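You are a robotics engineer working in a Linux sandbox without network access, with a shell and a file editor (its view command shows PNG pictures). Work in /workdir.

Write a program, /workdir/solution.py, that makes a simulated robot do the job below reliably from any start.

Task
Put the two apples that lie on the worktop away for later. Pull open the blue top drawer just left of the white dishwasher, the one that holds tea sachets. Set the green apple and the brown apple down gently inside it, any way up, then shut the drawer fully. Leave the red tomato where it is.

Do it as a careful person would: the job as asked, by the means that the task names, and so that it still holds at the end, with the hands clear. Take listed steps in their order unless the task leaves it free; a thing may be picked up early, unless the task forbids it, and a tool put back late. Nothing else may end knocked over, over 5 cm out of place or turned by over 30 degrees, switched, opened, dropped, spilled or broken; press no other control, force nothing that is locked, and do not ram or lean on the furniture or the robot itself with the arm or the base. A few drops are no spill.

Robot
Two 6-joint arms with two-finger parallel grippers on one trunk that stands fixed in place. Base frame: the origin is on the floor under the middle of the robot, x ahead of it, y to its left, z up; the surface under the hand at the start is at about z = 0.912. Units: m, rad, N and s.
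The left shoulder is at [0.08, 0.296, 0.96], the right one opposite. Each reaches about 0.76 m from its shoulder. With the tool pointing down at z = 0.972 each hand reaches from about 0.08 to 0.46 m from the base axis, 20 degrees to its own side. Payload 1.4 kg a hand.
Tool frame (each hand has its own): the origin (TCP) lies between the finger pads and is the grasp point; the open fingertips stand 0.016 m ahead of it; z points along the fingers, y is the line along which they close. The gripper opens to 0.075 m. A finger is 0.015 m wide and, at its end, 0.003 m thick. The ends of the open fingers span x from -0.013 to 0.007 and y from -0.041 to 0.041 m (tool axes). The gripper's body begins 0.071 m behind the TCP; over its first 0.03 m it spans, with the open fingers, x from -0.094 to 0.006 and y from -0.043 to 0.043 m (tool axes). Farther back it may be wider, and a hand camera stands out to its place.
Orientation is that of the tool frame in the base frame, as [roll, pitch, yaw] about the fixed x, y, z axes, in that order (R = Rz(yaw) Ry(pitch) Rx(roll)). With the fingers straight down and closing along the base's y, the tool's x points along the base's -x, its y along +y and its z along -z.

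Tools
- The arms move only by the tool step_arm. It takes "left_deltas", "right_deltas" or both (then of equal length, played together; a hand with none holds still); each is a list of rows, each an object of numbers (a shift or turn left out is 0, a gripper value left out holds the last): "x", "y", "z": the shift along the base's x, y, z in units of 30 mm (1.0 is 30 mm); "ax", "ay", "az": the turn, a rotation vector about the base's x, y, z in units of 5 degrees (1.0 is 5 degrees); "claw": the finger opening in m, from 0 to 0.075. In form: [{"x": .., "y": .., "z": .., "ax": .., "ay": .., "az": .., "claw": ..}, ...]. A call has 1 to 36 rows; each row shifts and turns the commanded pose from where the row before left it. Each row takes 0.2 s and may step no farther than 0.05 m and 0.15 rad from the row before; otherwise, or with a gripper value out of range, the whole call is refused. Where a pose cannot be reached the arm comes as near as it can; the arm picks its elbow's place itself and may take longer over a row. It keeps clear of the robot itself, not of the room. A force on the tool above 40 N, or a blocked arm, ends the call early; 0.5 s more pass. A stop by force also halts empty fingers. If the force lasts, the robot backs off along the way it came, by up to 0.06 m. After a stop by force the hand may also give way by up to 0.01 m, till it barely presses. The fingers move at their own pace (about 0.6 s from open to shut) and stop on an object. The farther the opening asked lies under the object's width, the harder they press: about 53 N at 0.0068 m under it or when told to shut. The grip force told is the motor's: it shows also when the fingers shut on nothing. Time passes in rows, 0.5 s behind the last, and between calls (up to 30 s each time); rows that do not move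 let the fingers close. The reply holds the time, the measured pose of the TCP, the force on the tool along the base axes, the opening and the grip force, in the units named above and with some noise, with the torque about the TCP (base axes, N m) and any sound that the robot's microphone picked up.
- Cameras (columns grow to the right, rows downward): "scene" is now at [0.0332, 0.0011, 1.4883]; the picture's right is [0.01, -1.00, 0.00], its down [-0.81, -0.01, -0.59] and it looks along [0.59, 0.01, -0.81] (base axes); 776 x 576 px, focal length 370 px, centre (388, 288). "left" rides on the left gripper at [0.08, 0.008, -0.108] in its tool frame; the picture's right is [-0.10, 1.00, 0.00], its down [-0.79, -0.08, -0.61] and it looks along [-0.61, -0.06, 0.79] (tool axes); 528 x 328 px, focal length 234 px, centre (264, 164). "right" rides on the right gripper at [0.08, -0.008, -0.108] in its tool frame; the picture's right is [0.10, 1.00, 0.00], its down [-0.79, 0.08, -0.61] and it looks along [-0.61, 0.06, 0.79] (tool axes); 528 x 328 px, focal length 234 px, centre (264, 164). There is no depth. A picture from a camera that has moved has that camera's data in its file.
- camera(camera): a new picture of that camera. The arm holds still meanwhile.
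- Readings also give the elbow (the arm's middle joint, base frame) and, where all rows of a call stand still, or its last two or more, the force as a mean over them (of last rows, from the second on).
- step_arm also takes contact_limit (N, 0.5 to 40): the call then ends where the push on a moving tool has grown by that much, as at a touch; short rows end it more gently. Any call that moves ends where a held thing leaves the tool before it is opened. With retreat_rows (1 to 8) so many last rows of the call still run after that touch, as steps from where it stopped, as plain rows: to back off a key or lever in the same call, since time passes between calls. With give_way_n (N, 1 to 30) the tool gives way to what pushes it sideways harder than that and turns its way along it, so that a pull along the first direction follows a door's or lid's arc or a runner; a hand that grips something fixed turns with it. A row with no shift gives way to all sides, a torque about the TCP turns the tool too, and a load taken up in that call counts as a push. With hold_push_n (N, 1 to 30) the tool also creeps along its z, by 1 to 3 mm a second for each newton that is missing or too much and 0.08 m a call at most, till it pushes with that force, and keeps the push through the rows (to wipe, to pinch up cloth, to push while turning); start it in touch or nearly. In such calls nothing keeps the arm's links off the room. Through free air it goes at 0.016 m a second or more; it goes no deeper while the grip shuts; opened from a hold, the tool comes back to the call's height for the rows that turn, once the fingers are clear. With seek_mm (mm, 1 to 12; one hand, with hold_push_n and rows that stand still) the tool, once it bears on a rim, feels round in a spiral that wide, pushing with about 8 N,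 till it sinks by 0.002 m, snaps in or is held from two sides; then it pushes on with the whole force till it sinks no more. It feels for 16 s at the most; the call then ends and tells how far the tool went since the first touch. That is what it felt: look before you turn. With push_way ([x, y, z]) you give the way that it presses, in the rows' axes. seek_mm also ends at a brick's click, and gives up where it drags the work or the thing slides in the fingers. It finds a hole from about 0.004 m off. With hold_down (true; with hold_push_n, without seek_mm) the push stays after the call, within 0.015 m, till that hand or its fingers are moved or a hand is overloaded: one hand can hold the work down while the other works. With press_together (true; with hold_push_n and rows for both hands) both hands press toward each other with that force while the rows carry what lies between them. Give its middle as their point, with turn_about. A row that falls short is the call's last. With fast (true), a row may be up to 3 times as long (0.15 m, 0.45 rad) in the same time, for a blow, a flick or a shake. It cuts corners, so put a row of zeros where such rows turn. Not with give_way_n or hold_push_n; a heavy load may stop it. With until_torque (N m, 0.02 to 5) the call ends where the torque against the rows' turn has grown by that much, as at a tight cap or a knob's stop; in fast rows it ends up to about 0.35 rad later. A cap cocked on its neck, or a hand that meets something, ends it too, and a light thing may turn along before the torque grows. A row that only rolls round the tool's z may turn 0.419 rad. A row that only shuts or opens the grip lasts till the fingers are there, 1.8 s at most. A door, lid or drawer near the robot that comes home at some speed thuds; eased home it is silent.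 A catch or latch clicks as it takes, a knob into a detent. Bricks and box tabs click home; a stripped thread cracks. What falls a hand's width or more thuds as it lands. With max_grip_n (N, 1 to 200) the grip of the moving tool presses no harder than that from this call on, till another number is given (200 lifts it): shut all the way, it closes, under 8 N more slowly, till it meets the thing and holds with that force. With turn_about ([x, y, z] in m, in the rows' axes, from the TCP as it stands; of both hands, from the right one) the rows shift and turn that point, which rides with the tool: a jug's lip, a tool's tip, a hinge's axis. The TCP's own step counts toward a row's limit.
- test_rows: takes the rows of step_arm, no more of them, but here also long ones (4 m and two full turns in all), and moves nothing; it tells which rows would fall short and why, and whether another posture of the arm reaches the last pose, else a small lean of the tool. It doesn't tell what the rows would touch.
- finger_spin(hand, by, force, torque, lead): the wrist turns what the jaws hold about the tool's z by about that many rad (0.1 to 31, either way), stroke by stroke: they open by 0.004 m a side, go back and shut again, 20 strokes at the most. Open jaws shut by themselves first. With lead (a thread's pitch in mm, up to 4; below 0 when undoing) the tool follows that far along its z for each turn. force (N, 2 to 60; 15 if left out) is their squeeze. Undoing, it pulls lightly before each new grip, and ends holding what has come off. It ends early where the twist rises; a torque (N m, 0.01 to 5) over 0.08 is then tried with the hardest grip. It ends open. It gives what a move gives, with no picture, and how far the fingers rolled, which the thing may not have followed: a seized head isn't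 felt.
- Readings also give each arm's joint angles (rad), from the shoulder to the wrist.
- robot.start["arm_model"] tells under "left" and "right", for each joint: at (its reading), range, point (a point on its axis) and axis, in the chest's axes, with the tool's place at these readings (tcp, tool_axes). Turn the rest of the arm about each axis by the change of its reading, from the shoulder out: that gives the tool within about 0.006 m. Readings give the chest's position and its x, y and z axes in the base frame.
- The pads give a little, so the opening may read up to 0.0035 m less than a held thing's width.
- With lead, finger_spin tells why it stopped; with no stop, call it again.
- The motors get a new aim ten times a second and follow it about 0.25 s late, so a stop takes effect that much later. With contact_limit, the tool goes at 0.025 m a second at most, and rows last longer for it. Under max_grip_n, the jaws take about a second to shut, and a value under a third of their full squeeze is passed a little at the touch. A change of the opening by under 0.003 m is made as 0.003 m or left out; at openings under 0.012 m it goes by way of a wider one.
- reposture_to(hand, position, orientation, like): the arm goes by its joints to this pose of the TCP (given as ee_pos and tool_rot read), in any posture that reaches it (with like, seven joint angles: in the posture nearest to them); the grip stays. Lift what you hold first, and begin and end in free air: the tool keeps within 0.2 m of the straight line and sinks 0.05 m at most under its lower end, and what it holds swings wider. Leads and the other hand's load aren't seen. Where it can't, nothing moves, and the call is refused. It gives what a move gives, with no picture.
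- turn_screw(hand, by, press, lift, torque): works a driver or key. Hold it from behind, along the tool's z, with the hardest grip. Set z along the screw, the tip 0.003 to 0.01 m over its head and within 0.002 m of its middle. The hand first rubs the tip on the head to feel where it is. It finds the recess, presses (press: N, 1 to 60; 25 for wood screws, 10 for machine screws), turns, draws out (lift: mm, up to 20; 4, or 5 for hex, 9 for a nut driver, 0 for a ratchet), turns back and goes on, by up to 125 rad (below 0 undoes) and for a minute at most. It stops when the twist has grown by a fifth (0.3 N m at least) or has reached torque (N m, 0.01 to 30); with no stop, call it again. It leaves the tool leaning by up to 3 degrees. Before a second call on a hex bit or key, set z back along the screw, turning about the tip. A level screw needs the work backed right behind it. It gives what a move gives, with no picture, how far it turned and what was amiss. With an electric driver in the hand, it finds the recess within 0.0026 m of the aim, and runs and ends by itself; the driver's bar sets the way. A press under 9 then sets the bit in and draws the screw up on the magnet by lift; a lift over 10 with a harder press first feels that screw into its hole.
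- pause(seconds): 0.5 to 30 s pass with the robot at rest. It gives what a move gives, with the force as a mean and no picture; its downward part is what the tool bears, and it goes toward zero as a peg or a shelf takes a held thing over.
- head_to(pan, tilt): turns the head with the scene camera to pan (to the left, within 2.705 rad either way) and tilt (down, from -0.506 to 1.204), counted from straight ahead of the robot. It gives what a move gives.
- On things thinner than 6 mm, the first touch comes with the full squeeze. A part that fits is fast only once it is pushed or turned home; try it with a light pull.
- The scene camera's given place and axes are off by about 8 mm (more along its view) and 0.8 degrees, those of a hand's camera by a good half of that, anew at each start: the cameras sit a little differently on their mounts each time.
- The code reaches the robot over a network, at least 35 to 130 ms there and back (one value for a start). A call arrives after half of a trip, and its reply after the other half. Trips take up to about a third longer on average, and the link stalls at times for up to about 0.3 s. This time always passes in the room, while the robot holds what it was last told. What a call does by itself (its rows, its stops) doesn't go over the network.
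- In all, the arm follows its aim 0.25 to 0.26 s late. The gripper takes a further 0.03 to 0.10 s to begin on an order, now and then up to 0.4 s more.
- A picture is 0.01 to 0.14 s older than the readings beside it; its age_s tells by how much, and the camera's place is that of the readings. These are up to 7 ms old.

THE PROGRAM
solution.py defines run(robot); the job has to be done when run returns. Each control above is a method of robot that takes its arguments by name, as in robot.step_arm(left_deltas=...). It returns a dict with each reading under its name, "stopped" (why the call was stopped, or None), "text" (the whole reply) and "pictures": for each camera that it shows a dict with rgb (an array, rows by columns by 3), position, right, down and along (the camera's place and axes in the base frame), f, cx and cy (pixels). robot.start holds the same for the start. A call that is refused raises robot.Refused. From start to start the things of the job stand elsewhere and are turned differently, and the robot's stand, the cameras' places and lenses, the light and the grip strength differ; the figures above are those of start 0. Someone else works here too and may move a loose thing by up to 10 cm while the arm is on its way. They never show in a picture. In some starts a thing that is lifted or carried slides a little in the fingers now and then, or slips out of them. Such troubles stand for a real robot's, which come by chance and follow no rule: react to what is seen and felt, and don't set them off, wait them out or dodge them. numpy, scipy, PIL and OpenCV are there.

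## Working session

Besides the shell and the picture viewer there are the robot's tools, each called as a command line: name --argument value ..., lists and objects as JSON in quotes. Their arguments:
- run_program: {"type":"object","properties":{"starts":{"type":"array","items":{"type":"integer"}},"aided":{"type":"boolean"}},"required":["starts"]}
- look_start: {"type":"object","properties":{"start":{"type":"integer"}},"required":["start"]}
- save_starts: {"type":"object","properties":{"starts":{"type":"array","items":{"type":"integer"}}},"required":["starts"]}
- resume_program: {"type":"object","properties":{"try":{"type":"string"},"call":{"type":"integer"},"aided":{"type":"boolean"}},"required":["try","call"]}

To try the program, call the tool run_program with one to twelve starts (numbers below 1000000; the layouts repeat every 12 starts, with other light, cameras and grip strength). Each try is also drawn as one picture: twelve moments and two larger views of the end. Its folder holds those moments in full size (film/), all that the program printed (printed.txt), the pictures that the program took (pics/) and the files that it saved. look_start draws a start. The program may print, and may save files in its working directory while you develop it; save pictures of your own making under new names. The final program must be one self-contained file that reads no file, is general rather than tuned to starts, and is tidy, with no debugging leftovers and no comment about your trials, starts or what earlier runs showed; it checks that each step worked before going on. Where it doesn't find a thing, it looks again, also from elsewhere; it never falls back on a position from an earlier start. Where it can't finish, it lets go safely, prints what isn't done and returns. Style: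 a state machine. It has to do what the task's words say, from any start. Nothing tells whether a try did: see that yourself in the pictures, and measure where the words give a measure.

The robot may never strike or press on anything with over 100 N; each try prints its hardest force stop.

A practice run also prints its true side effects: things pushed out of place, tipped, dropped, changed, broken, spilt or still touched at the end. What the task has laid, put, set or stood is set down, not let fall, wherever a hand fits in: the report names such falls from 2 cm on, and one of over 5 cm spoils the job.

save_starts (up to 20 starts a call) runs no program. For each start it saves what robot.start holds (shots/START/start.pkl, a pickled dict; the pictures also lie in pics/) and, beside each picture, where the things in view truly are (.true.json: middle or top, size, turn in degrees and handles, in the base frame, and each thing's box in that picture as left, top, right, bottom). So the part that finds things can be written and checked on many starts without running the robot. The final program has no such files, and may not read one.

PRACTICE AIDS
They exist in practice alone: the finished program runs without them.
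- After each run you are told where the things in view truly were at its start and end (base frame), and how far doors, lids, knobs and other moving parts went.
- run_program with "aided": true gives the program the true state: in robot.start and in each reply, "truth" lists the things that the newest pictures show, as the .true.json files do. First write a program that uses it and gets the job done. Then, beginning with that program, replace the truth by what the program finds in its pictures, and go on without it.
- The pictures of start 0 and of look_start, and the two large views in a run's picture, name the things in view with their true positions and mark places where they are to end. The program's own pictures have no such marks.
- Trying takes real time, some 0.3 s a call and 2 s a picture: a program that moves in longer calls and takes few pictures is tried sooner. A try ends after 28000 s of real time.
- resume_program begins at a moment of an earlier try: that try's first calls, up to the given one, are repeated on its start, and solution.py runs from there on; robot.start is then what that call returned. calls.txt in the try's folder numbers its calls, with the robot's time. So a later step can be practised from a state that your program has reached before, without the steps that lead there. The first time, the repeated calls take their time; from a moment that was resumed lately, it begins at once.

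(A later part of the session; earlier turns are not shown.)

View /workdir/runs/016_start7/film.png

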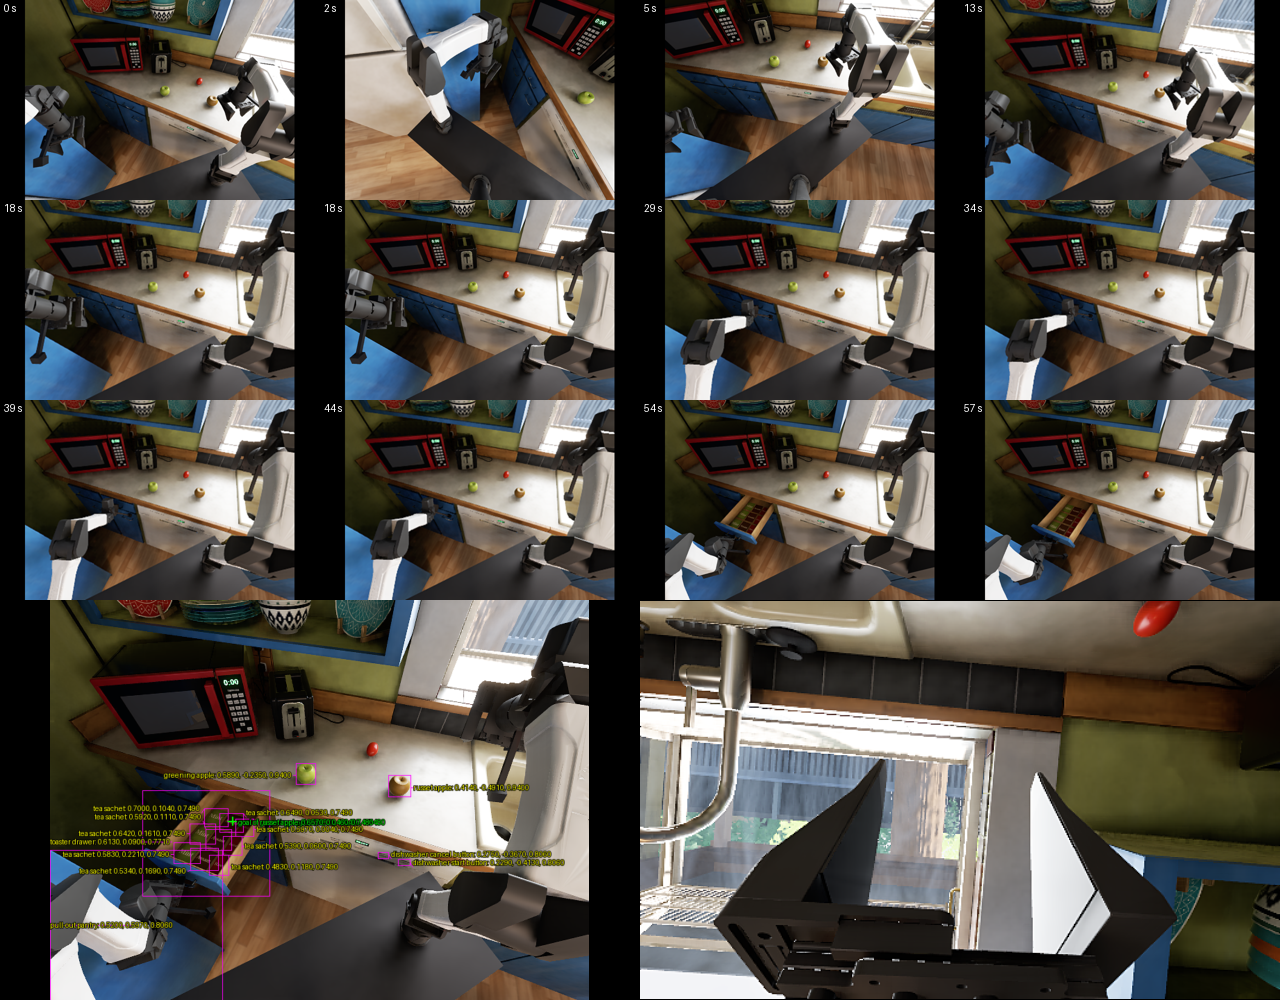

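```bash
cd /workdir; wc -l src/*.py; cat src/a_geom.py
```

```text
  209 src/a_geom.py
  216 src/b_vision.py
  292 src/c_things.py
  225 src/d_plan.py
  566 src/e_job.py
 1508 total
"""Puts the two apples into the tea drawer and shuts it.

The job is a state machine (class Job, at the end). It rests on a model of the arms, a model of the
kitchen's fixed furniture whose place is found in the head camera's pictures, and on the hand cameras,
which guide the last part of every reach.

Kitchen axes: the origin is on the floor under the shut drawer's handle; `d` points into the cabinets,
`l` to the left along them, `z` up. Units are m, rad, N and s.
"""
import cv2
import numpy as np
from scipy.ndimage import map_coordinates
from scipy.optimize import least_squares
from scipy.spatial.transform import Rotation

UP = np.array([0.0, 0.0, 1.0])
norm = np.linalg.norm


def unit(v):
    return v / norm(v, axis=-1, keepdims=True)


def turn(vector):
    return Rotation.from_rotvec(vector).as_matrix()


def turn_between(first, second):
    return Rotation.from_matrix(second @ first.T).as_rotvec()


def grid(*axes):
    """Every combination of the given values, as one flat array for each axis."""
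    return [a.ravel() for a in np.meshgrid(*axes, indexing="ij")]


def degrees(first, last, step):
    return np.radians(np.arange(first, last + 1e-6, step))


def tool_axes(heading, dip, roll):
    """Orientation of a tool that points `dip` below the horizontal; at roll 0 its camera is underneath."""
    heading, dip, roll = np.broadcast_arrays(heading, dip, roll)
    z = np.stack([np.cos(heading) * np.cos(dip), np.sin(heading) * np.cos(dip), -np.sin(dip)], -1)
    x = np.stack([-np.cos(heading) * np.sin(dip), -np.sin(heading) * np.sin(dip), -np.cos(dip)], -1)
    x = np.cos(roll)[..., None] * x + np.sin(roll)[..., None] * np.cross(z, x)
    return np.stack([x, np.cross(z, x), z], -1)


# ---------------------------------------------------------------------------------------------- arms

HANDS = ("left", "right")
MOUNT = {"left": np.array([0.06, 0.3, 0.96]), "right": np.array([0.06, -0.3, 0.96])}
SHOULDER_OUT, UPPER_ARM, FOREARM, FOREARM_BEND, WRIST = 0.02, 0.264, 0.2523, 0.2402, 0.0738
WRIST_TO_TCP = np.array([0.044, 0.0, 0.1666])
# Joints: swivel, shoulder, elbow, wrist pitch, wrist yaw, roll.
JOINT_LOW = np.array([-2.5, -1.5, 0.3, -1.536, -1.536, -2.059])
JOINT_HIGH = np.array([2.5, 2.05, 3.0, 1.536, 1.536, 2.059])
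OPEN = 0.075
# The plate that carries the arms, the mast and the head: boxes in the base frame.
TRUNK = ((-0.076, 0.16, -0.423, 0.423, 0.84, 0.873), (-0.06, 0.02, -0.04, 0.04, 0.0, 1.5),
         (-0.08, 0.08, -0.09, 0.09, 1.42, 1.6))


def other(hand):
    return HANDS[1 - HANDS.index(hand)]


def joints_for(hand, position, axes):
    """Inverse kinematics. Gives the joints and how much farther the arm could still stretch."""
    wrist = position - axes @ WRIST_TO_TCP - MOUNT[hand]
    x, z = axes[..., 0], axes[..., 2]
    swivel = np.arctan2(wrist[..., 1], wrist[..., 0])
    out = np.stack([np.cos(swivel), np.sin(swivel), 0 * swivel], -1)
    pitch = np.arctan2((z * out).sum(-1), z[..., 2]) % (2 * np.pi)
    yaw = np.arcsin(np.clip((z * np.cross(UP, out)).sum(-1), -1, 1))
    under = np.cos(pitch)[..., None] * out - np.sin(pitch)[..., None] * UP
    roll = np.arctan2((np.cross(under, x) * z).sum(-1), (under * x).sum(-1))
    far = np.hypot(wrist[..., 0], wrist[..., 1]) - SHOULDER_OUT - WRIST * np.sin(pitch)
    high = wrist[..., 2] - WRIST * np.cos(pitch)
    span = np.hypot(far, high)
    bend = np.arccos(np.clip((span ** 2 - UPPER_ARM ** 2 - FOREARM ** 2) / (2 * UPPER_ARM * FOREARM), -1, 1))
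    shoulder = np.arctan2(far, high) - np.arctan2(FOREARM * np.sin(bend), UPPER_ARM + FOREARM * np.cos(bend))
    elbow = bend + FOREARM_BEND
    joints = np.stack([swivel, shoulder, elbow, pitch - shoulder - elbow, yaw, roll], -1)
    return joints, UPPER_ARM + FOREARM - span


def joint_room(joints):
    return np.minimum(joints - JOINT_LOW, JOINT_HIGH - joints).min(-1)


def links(hand, joints):
    """Forward kinematics: TCP, tool axes and the middles of the spheres that cover the arm."""
    swivel, shoulder, elbow, wrist_pitch, yaw, roll = np.moveaxis(joints[..., None], -2, 0)
    out = np.concatenate([np.cos(swivel), np.sin(swivel), 0 * swivel], -1)

    def way(angle):
        return np.sin(angle) * out + np.cos(angle) * UP

    pitch = shoulder + elbow + wrist_pitch
    root = MOUNT[hand] + SHOULDER_OUT * out
    knee = root + UPPER_ARM * way(shoulder)
    hump = knee + 0.06 * way(shoulder + elbow - np.pi / 2)
    joint = knee + FOREARM * way(shoulder + elbow - FOREARM_BEND)
    wrist = joint + WRIST * way(pitch)
    under = way(pitch + np.pi / 2)
    z = np.cos(yaw) * way(pitch) + np.sin(yaw) * np.cross(UP, out)
    x = np.cos(roll) * under + np.sin(roll) * np.cross(z, under)
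    axes = np.stack([x, np.cross(z, x), z], -1)
    spheres = [root + (knee - root) * k for k in (0.35, 0.6, 0.8, 1.0)]
    spheres += [hump + (joint - hump) * k for k in (0.0, 0.2, 0.4, 0.6, 0.8, 1.0)]
    spheres += [joint - 0.045 * under, wrist - 0.065 * under, wrist - 0.03 * under]
    return wrist + axes @ WRIST_TO_TCP, axes, np.stack(spheres, -2)


ARM_RADII = np.array([0.04, 0.04, 0.055, 0.068, 0.075, 0.067, 0.055, 0.048, 0.045, 0.048, 0.042, 0.042, 0.036])


def hand_spheres(width):
    """Spheres (x, y, z, radius) in the tool frame that cover the fingers, the body and the camera."""
    spheres = []
    sections = ((0.014, -0.009, 0.003), (0.002, -0.018, 0.005), (-0.012, -0.027, 0.008), (-0.026, -0.037, 0.014),
                (-0.04, -0.048, 0.022), (-0.053, -0.065, 0.027), (-0.066, -0.092, 0.03))
    for z, back, thick in sections:
        for x in np.linspace(back + 0.002, 0.005, 2 + int(-back / 0.025)):
            spheres += [(x, side * (width / 2 + thick - 0.002), z, 0.002) for side in (-1, 1)]
    spheres += [(x, y, -0.086, 0.016) for x in (-0.079, -0.044, -0.009) for y in (-0.03, 0.0, 0.03)]
    spheres += [(-0.044, 0.0, z, 0.034) for z in (-0.115, -0.14, -0.165)]
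    spheres += [(x, 0.0, -0.113, 0.01) for x in (0.0, 0.017, 0.034, 0.051, 0.068)]
    spheres += [(0.087, 0.0, -0.114, 0.021)]
    return np.array(spheres)


def body(hand, joints, width, held=None):
    """Middles (base frame) and radii of all spheres of an arm, with what it holds as the last one."""
    tcp, axes, arm = links(hand, joints)
    spheres = hand_spheres(width)
    if held is not None:
        spheres = np.vstack([spheres, held])
    middles = tcp[..., None, :] + spheres[:, :3] @ np.swapaxes(axes, -1, -2)
    return np.concatenate([arm, middles], -2), np.concatenate([ARM_RADII, spheres[:, 3]])


# ------------------------------------------------------------------------------------------- kitchen

WORKTOP, WORKTOP_EDGE = 0.912, 0.016
HANDLE, BAR_HALF = np.array([0.0, 0.0, 0.786]), 0.055
FRONT, FRONT_TOP, FRONT_BOTTOM, FRONT_HALF = 0.028, 0.84, 0.727, 0.14
INSIDE_FRONT, INSIDE_HALF, INSIDE_FLOOR, WALL_TOP = 0.057, 0.11, 0.751, 0.825
APPLE_RADIUS, APPLE_MIDDLE = 0.033, 0.032

# Boxes: d from, d to, l from, l to, z from, z to.
FURNITURE = {
    "worktop": (WORKTOP_EDGE, 1.0, -3.0, 1.0, 0.873, WORKTOP),
    "board": (0.032, 1.0, -0.13, 0.13, 0.847, 0.873),
    "dishwasher": (0.005, 1.0, -3.0, -0.165, 0.0, 0.88),
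    "cupboard": (-0.005, 1.0, -0.165, 1.0, 0.0, 0.69),
    "next drawer": (-0.005, 1.0, 0.15, 1.0, 0.0, 0.84),
    "frame": (0.045, 1.0, -0.17, 0.17, 0.0, 0.88),
    "pantry": (-0.64, -0.362, 0.042, 1.0, 0.0, 2.5),
    "pantry handle": (-0.585, -0.445, 0.003, 0.05, 1.203, 1.223),
    "fridge": (-1.5, -0.64, -0.05, 1.0, 0.0, 2.5),
    "side wall": (-1.0, 1.0, 0.5, 1.0, 0.0, 2.5),
    "back wall": (0.57, 1.0, -3.0, 1.0, 0.0, 2.5),
    "shelf": (0.28, 1.0, -0.48, 1.0, 1.23, 2.5),
    "microwave": (0.13, 1.0, 0.02, 1.0, 0.9, 1.22),
    "microwave corner": (0.04, 1.0, 0.25, 1.0, 0.9, 1.22),
    "toaster": (0.3, 1.0, -0.18, 0.05, 0.9, 1.12),
    "tap": (0.3, 1.0, -1.5, -0.95, 0.9, 1.4),
    "sink rim": (0.05, 1.0, -1.7, -0.79, 0.9, 0.928),
    "table": (-1.5, -0.3, -3.0, -1.15, 0.0, 0.95),
}


def drawer_boxes(opening):
    """The drawer's parts when it stands open by so much."""
    front, back = FRONT - opening, 0.1
    return {
        "front": (front, front + 0.019, -FRONT_HALF, FRONT_HALF, FRONT_BOTTOM, FRONT_TOP),
        "inner front": (front, INSIDE_FRONT - opening, -0.12, 0.12, 0.74, WALL_TOP),
        "right wall": (front, back, -0.12, -INSIDE_HALF, 0.74, WALL_TOP),
        "left wall": (front, back, INSIDE_HALF, 0.12, 0.74, WALL_TOP),
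        "floor": (front, back, -0.12, 0.12, 0.74, INSIDE_FLOOR),
        "handle": (front - 0.033, front, -0.055, 0.055, 0.781, 0.791),
    }


def box_distance(points, box):
    """Signed distance from points to a box."""
    gaps = [np.maximum(box[2 * k] - points[..., k], points[..., k] - box[2 * k + 1]) for k in range(3)]
    outside = np.sqrt(sum(np.maximum(g, 0) ** 2 for g in gaps))
    return outside + np.minimum(np.maximum(np.maximum(gaps[0], gaps[1]), gaps[2]), 0)


class Kitchen:
    """Where the kitchen lies in the base frame."""

    def __init__(self, x, y, heading):
        self.origin = np.array([x, y, 0.0])
        self.heading = heading
        self.axes = turn(heading * UP)
        self.inward, self.leftward = self.axes[:, 0], self.axes[:, 1]

    def to_base(self, points):
        return np.asarray(points) @ self.axes.T + self.origin

    def from_base(self, points):
        return (points - self.origin) @ self.axes
```

```bash
cd /workdir; cat src/d_plan.py
```

```text
# ------------------------------------------------------------------------------------------ planning

HELD = np.array([-0.005, 0.0, -0.002])  # where an apple's middle is held, in the tool frame
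HELD_BALL = np.append(HELD, APPLE_RADIUS)
BAR_WIDTH, BAR_OPEN = 0.009, 0.028  # the fingers' opening on the handle, and round it
BAR_DEPTH = 0.006  # how far behind the TCP the handle is held
AMPLE = 0.06  # clearances are not told apart beyond this
HANDLE_STAND_OFF, HANDLE_BACK_OFF = 0.095, 0.04
FAIR_PULL, FULL_PULL = 0.21, 0.3


class Space:
    """What one arm has to keep clear of: furniture, the drawer, the robot itself, and balls (x, y, z, radius)."""

    def __init__(self, hand, kitchen, opening, balls):
        self.hand, self.kitchen = hand, kitchen
        self.boxes = {**FURNITURE, **({} if opening is None else drawer_boxes(opening))}
        self.balls = np.array(balls, np.float32).reshape(-1, 4)

    def clearance(self, joints, width, held=None, resting=False):
        """The arm's least distance from anything. If `resting`, the fingertips may come near what lies under them."""
        middles, radii = body(self.hand, joints, width, held)
        middles, radii = middles.astype(np.float32), radii.astype(np.float32)
        tips = np.concatenate([0 * ARM_RADII, hand_spheres(width)[:, 2] > -0.03, [] if held is None else [1]])
        least = np.full(middles.shape[:-1], AMPLE, np.float32)
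        for points, boxes in ((self.kitchen.from_base(middles).astype(np.float32), self.boxes),
                              (middles, dict(enumerate(TRUNK)))):
            low, high = points.reshape(-1, 3).min(0) - 2 * AMPLE, points.reshape(-1, 3).max(0) + 2 * AMPLE
            for name, box in boxes.items():
                if (low < box[1::2]).all() and (high > box[::2]).all():
                    leave = 0.04 * tips if resting and name in ("worktop", "floor") else 0
                    least = np.minimum(least, box_distance(points, box) - radii + leave)
        for ball in self.balls:
            if (low < ball[:3]).all() and (high > ball[:3]).all():
                least = np.minimum(least, norm(middles - ball[:3], axis=-1) - radii - ball[3])
        for root, radius in ((MOUNT[self.hand] - 0.04 * UP, 0.05), (middles[..., :1, :], 0.04),
                             (middles[..., 1:2, :], 0.04)):
            own = norm(middles[..., 9:, :] - root, axis=-1) - radii[9:] - radius
            least[..., 9:] = np.minimum(least[..., 9:], own)
        return least.min(-1)

    def merit(self, tcp, axes, backs, width, spare=0.004, **options):
        """For each pose, how far the hand may be off, there and at each of `backs` from it, before the arm touches
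        something or has less than `spare` left to stretch.

        Cramped joints count a little against a pose; out of reach it has minus infinity."""
        solved = [joints_for(self.hand, tcp + back, axes) for back in backs]
        room = np.min([joint_room(joints) for joints, _ in solved], 0)
        slack = np.min([slack for _, slack in solved], 0)
        reached = (room > 0.07) & (slack > 0.004)
        merit = np.full(reached.shape, -np.inf)
        if reached.any():
            merit[reached] = np.min([self.clearance(joints[reached], width, **options) for joints, _ in solved], 0)
        return np.minimum(np.minimum(merit, slack - spare), 0.04) - 0.03 * np.maximum(0.25 - room, 0)


def route(space, start, goal, width, held=None):
    """A smooth path in the joints that keeps clear, or None. A held apple is kept low."""
    random = np.random.default_rng(0)
    count = int(np.clip(abs(goal - start).max() / 0.05, 16, 50))
    along = np.linspace(0, 1, count)[:, None]
    waves = np.sin(np.pi * along * [1, 2, 3])
    ends = space.clearance(np.array([start, goal]), width, held)
    needed = np.minimum(0.012, np.minimum(ends[0] + 0.1 * along[:, 0], ends[1] + 0.1 * along[::-1, 0]) - 0.004)
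    wanted = 0.05 if held is None else 0.03
    for boldness in (0.15, 0.4, 0.8):
        mean, spread = np.zeros((3, 6)), boldness * np.array([[1.0], [0.5], [0.25]]) * np.ones(6)
        for _ in range(8):
            bends = mean + spread * random.standard_normal((70, 3, 6))
            bends[0] = mean
            paths = start + along * (goal - start) + waves @ bends
            clear = space.clearance(paths, width, held)
            tcp = links(space.hand, paths)[0]
            room = np.minimum(joint_room(paths), paths[..., 2] - 0.45)
            cramped = np.maximum(min(0.1, room[0, 0], room[0, -1]) - room, 0).max(1)
            short = np.maximum(needed - clear, 0).max(1)
            cost = (norm(np.diff(paths, axis=1), axis=-1).sum(1) * 0.2 + norm(np.diff(tcp, axis=1), axis=-1).sum(1)
                    + 2000 * (np.maximum(wanted - clear, 0) ** 2).mean(1) + 100 * short + 20 * cramped)
            if held is not None:
                cost += 10 * np.maximum(tcp[..., 2] - WORKTOP - 0.065, 0).mean(1)
            order = cost.argsort()
            best = order[0]
            if best == 0 and clear[0].min() >= min(wanted, ends.min()) and cramped[0] == 0:
                break
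            mean, spread = bends[best], 0.5 * spread + 0.4 * bends[order[:8]].std(0)
        if short[best] == 0 and cramped[best] < 0.03:
            return paths[best]
    return None


def rest_joints(space, joints, eye, watched):
    """A posture near `joints`, well clear of everything, that hides the watched points least from the eye."""
    swivel, shoulder, elbow, pitch = grid(np.arange(-1.8, 1.81, 0.2), [-0.9, -0.6, -0.3, 0.0],
                                          [1.4, 1.8, 2.2], [2.2, 2.6, 3.0])
    postures = np.stack([swivel, shoulder, elbow, pitch - shoulder - elbow, 0 * swivel, 0 * swivel], -1)
    postures = np.vstack([joints, postures[joint_room(postures) > 0.15]])
    middles, radii = body(space.hand, postures, OPEN)
    hidden = np.array([screened(eye, watched, each, radii + 0.02).mean() for each in middles])
    cost = 10 * hidden + 60 * (AMPLE - space.clearance(postures, OPEN)) + 0.1 * norm(postures - joints, axis=-1)
    return postures[cost.argmin()]


def handle_grips(kitchen, tilt, slant, side):
    """Tool axes for a grip on the bar: tilted down about the bar, slanted along it, camera to one side."""
    ahead = np.cos(tilt)[:, None] * kitchen.inward - np.sin(tilt)[:, None] * UP
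    closing = (np.sin(tilt)[:, None] * kitchen.inward + np.cos(tilt)[:, None] * UP) * side[:, None]
    fingers = np.cos(slant)[:, None] * ahead + np.sin(slant)[:, None] * kitchen.leftward
    return np.stack([np.cross(closing, fingers), closing, fingers], -1)


def clear_of_front(kitchen, tilt, slant, side, width):
    """Whether fingers round the handle keep off the drawer's front, but for their tips, if turned a little too far."""
    spheres = hand_spheres(width)
    spheres = spheres[spheres[:, 2] < -0.02]
    axes = handle_grips(kitchen, tilt + 0.04, slant + 0.06 * side, side)
    middles = HANDLE + (spheres[:, :3] + [0, 0, BAR_DEPTH]) @ np.swapaxes(axes, -1, -2) @ kitchen.axes
    return (box_distance(middles, drawer_boxes(0)["front"]) > spheres[:, 3]).all(-1)


class Pull:
    """How far one hand can pull the drawer, where it holds the bar, and how its wrist turns on the way."""

    def __init__(self, space):
        kitchen = space.kitchen
        options = np.array(grid(degrees(20, 75, 5), degrees(-35, 40, 5), [1, -1], [-0.012, 0.012]))
        tilt, slant, side, shift = options[:, clear_of_front(kitchen, *options[:3], BAR_WIDTH)]
        axes, holds = handle_grips(kitchen, tilt, slant, side), HANDLE + bar_points(shift)
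        openings = np.arange(0, FULL_PULL + 0.001, 0.01)
        change = np.hypot(tilt - tilt[:, None], slant - slant[:, None])
        same = (side == side[:, None]) & (shift == shift[:, None])
        turning = np.where(same & (change < 0.1), 0.3 * change, np.inf)
        askance = 1 - np.cos(tilt) * np.cos(0.45 - side * slant)
        total, sources, ends = None, [], []
        for opening in openings:
            tcp = kitchen.to_base(holds) - opening * kitchen.inward + BAR_DEPTH * axes[..., 2]
            merit = space.merit(tcp, axes, [0], BAR_WIDTH)
            cost = np.where(merit > 0.012, 15 * (0.04 - merit) ** 2, np.inf)
            back = HANDLE_STAND_OFF if total is None else HANDLE_BACK_OFF
            free = space.merit(tcp, axes, [0, -back * axes[..., 2]], BAR_OPEN)
            free = np.where(free > 0.008, 0.04 - free, np.inf)
            if total is None:
                total = cost + free + np.where(clear_of_front(kitchen, tilt, slant, side, BAR_OPEN), 0.05 * askance, np.inf)
            else:
                sources.append((total + turning).argmin(1))
                total = (total + turning).min(1) + cost
            ends.append(total + free - 2 * opening - 8 * min(opening, FAIR_PULL))
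        last, grip = np.unravel_index(np.argmin(ends), np.shape(ends))
        grips = [grip]
        for source in sources[:last][::-1]:
            grips.insert(0, source[grips[0]])
        self.hand, self.kitchen, self.hold, self.length = space.hand, kitchen, holds[grip], openings[last]
        self.openings, self.tilts, self.slants, self.side = openings[:last + 1], tilt[grips], slant[grips], side[grip]

    def pose(self, opening):
        """The TCP and the tool axes of the hand on the handle."""
        tilt, slant = (np.interp([opening], self.openings, angles) for angles in (self.tilts, self.slants))
        axes = handle_grips(self.kitchen, tilt, slant, np.array([self.side]))[0]
        return self.kitchen.to_base(self.hold - [opening, 0, 0]) + BAR_DEPTH * axes[:, 2], axes


def apple_grips(hand, middle):
    """Tool axes worth trying for a grip on an apple there: the fingers close nearly level."""
    bearing = np.arctan2(*(middle - MOUNT[hand])[1::-1])
    heading, dip, roll = grid(degrees(-45, 45, 15), degrees(10, 85, 5), degrees(-105, 105, 15))
    axes = tool_axes(bearing + heading, dip, roll)
    return axes[abs(axes[:, 2, 1]) < 0.22]


def lifting_way(axes):
    """The way a hand leaves a place and comes to it with an apple: up, and a little back."""
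    return unit(UP - 0.3 * axes[..., 2] * [1, 1, 0])


def hover_length(middle):
    """How far back along the lifting way an apple from there is at its carrying height."""
    return max(0.035, WORKTOP + APPLE_MIDDLE - middle[2])


def stand_offs(axes):
    """Where the hand stops to look on its way to an apple, counted from where it grips."""
    return [0.015 * UP - 0.085 * axes[..., 2], -0.045 * axes[..., 2], -0.022 * axes[..., 2]]


def pick_merits(space, middle, axes=None):
    axes = apple_grips(space.hand, middle) if axes is None else axes
    backs = stand_offs(axes)[:2] + [0, 0.035 * lifting_way(axes)]
    return axes, space.merit(middle - axes @ HELD, axes, backs, OPEN, spare=0.012, resting=True)


def put_merits(space, middle):
    axes = apple_grips(space.hand, middle)
    backs = [part * hover_length(middle) * lifting_way(axes) for part in (0, 0.3, 1)]
    return axes, space.merit(middle - axes @ HELD, axes, backs, OPEN, held=HELD_BALL, resting=True)


def tilt_between(first, second):
    """By how much an apple taken with each of the first tool axes is tilted at each of the second."""
    return np.arccos(np.clip(first[:, 2] @ second[:, 2].T, -1, 1))


def drawer_spot(space, opening, last):
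    """The best place for an apple in the drawer and its merit; unless it is the last, room is left for another."""
    d, l = grid(np.arange(INSIDE_FRONT - opening + 0.05, -0.02, 0.02), np.arange(-0.06, 0.061, 0.02))
    spots = space.kitchen.to_base(np.stack([d, l, INSIDE_FLOOR + APPLE_MIDDLE + 0 * d], -1))
    if not len(spots):
        return None, -np.inf
    merits = np.array([put_merits(space, spot)[1].max() for spot in spots])
    if last:
        return spots[merits.argmax()], merits.max()
    apart = norm(spots - spots[:, None], axis=-1)
    pairs = np.minimum(np.minimum(merits, merits[:, None]), apart - 2 * APPLE_RADIUS - 0.015)
    first, second = np.unravel_index((pairs + 0.1 * (merits + merits[:, None])).argmax(), pairs.shape)
    farther = max(first, second, key=lambda k: norm(spots[k] - MOUNT[space.hand]))
    return spots[farther], pairs[first, second]


def relay_spot(giver, taker):
    """The best place on the worktop for one hand to leave an apple for the other, and its merit."""
    d, l = grid([0.06, 0.08, 0.11, 0.15], np.arange(-0.6, -0.05, 0.03))
    spots = giver.kitchen.to_base(np.stack([d, l, WORKTOP + APPLE_MIDDLE + 0 * d], -1))
    merits = np.array([min(put_merits(giver, spot)[1].max(), pick_merits(taker, spot)[1].max()) for spot in spots])
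    best = (merits + 0.1 * np.minimum(d, 0.11)).argmax()
    return spots[best], merits[best]
```

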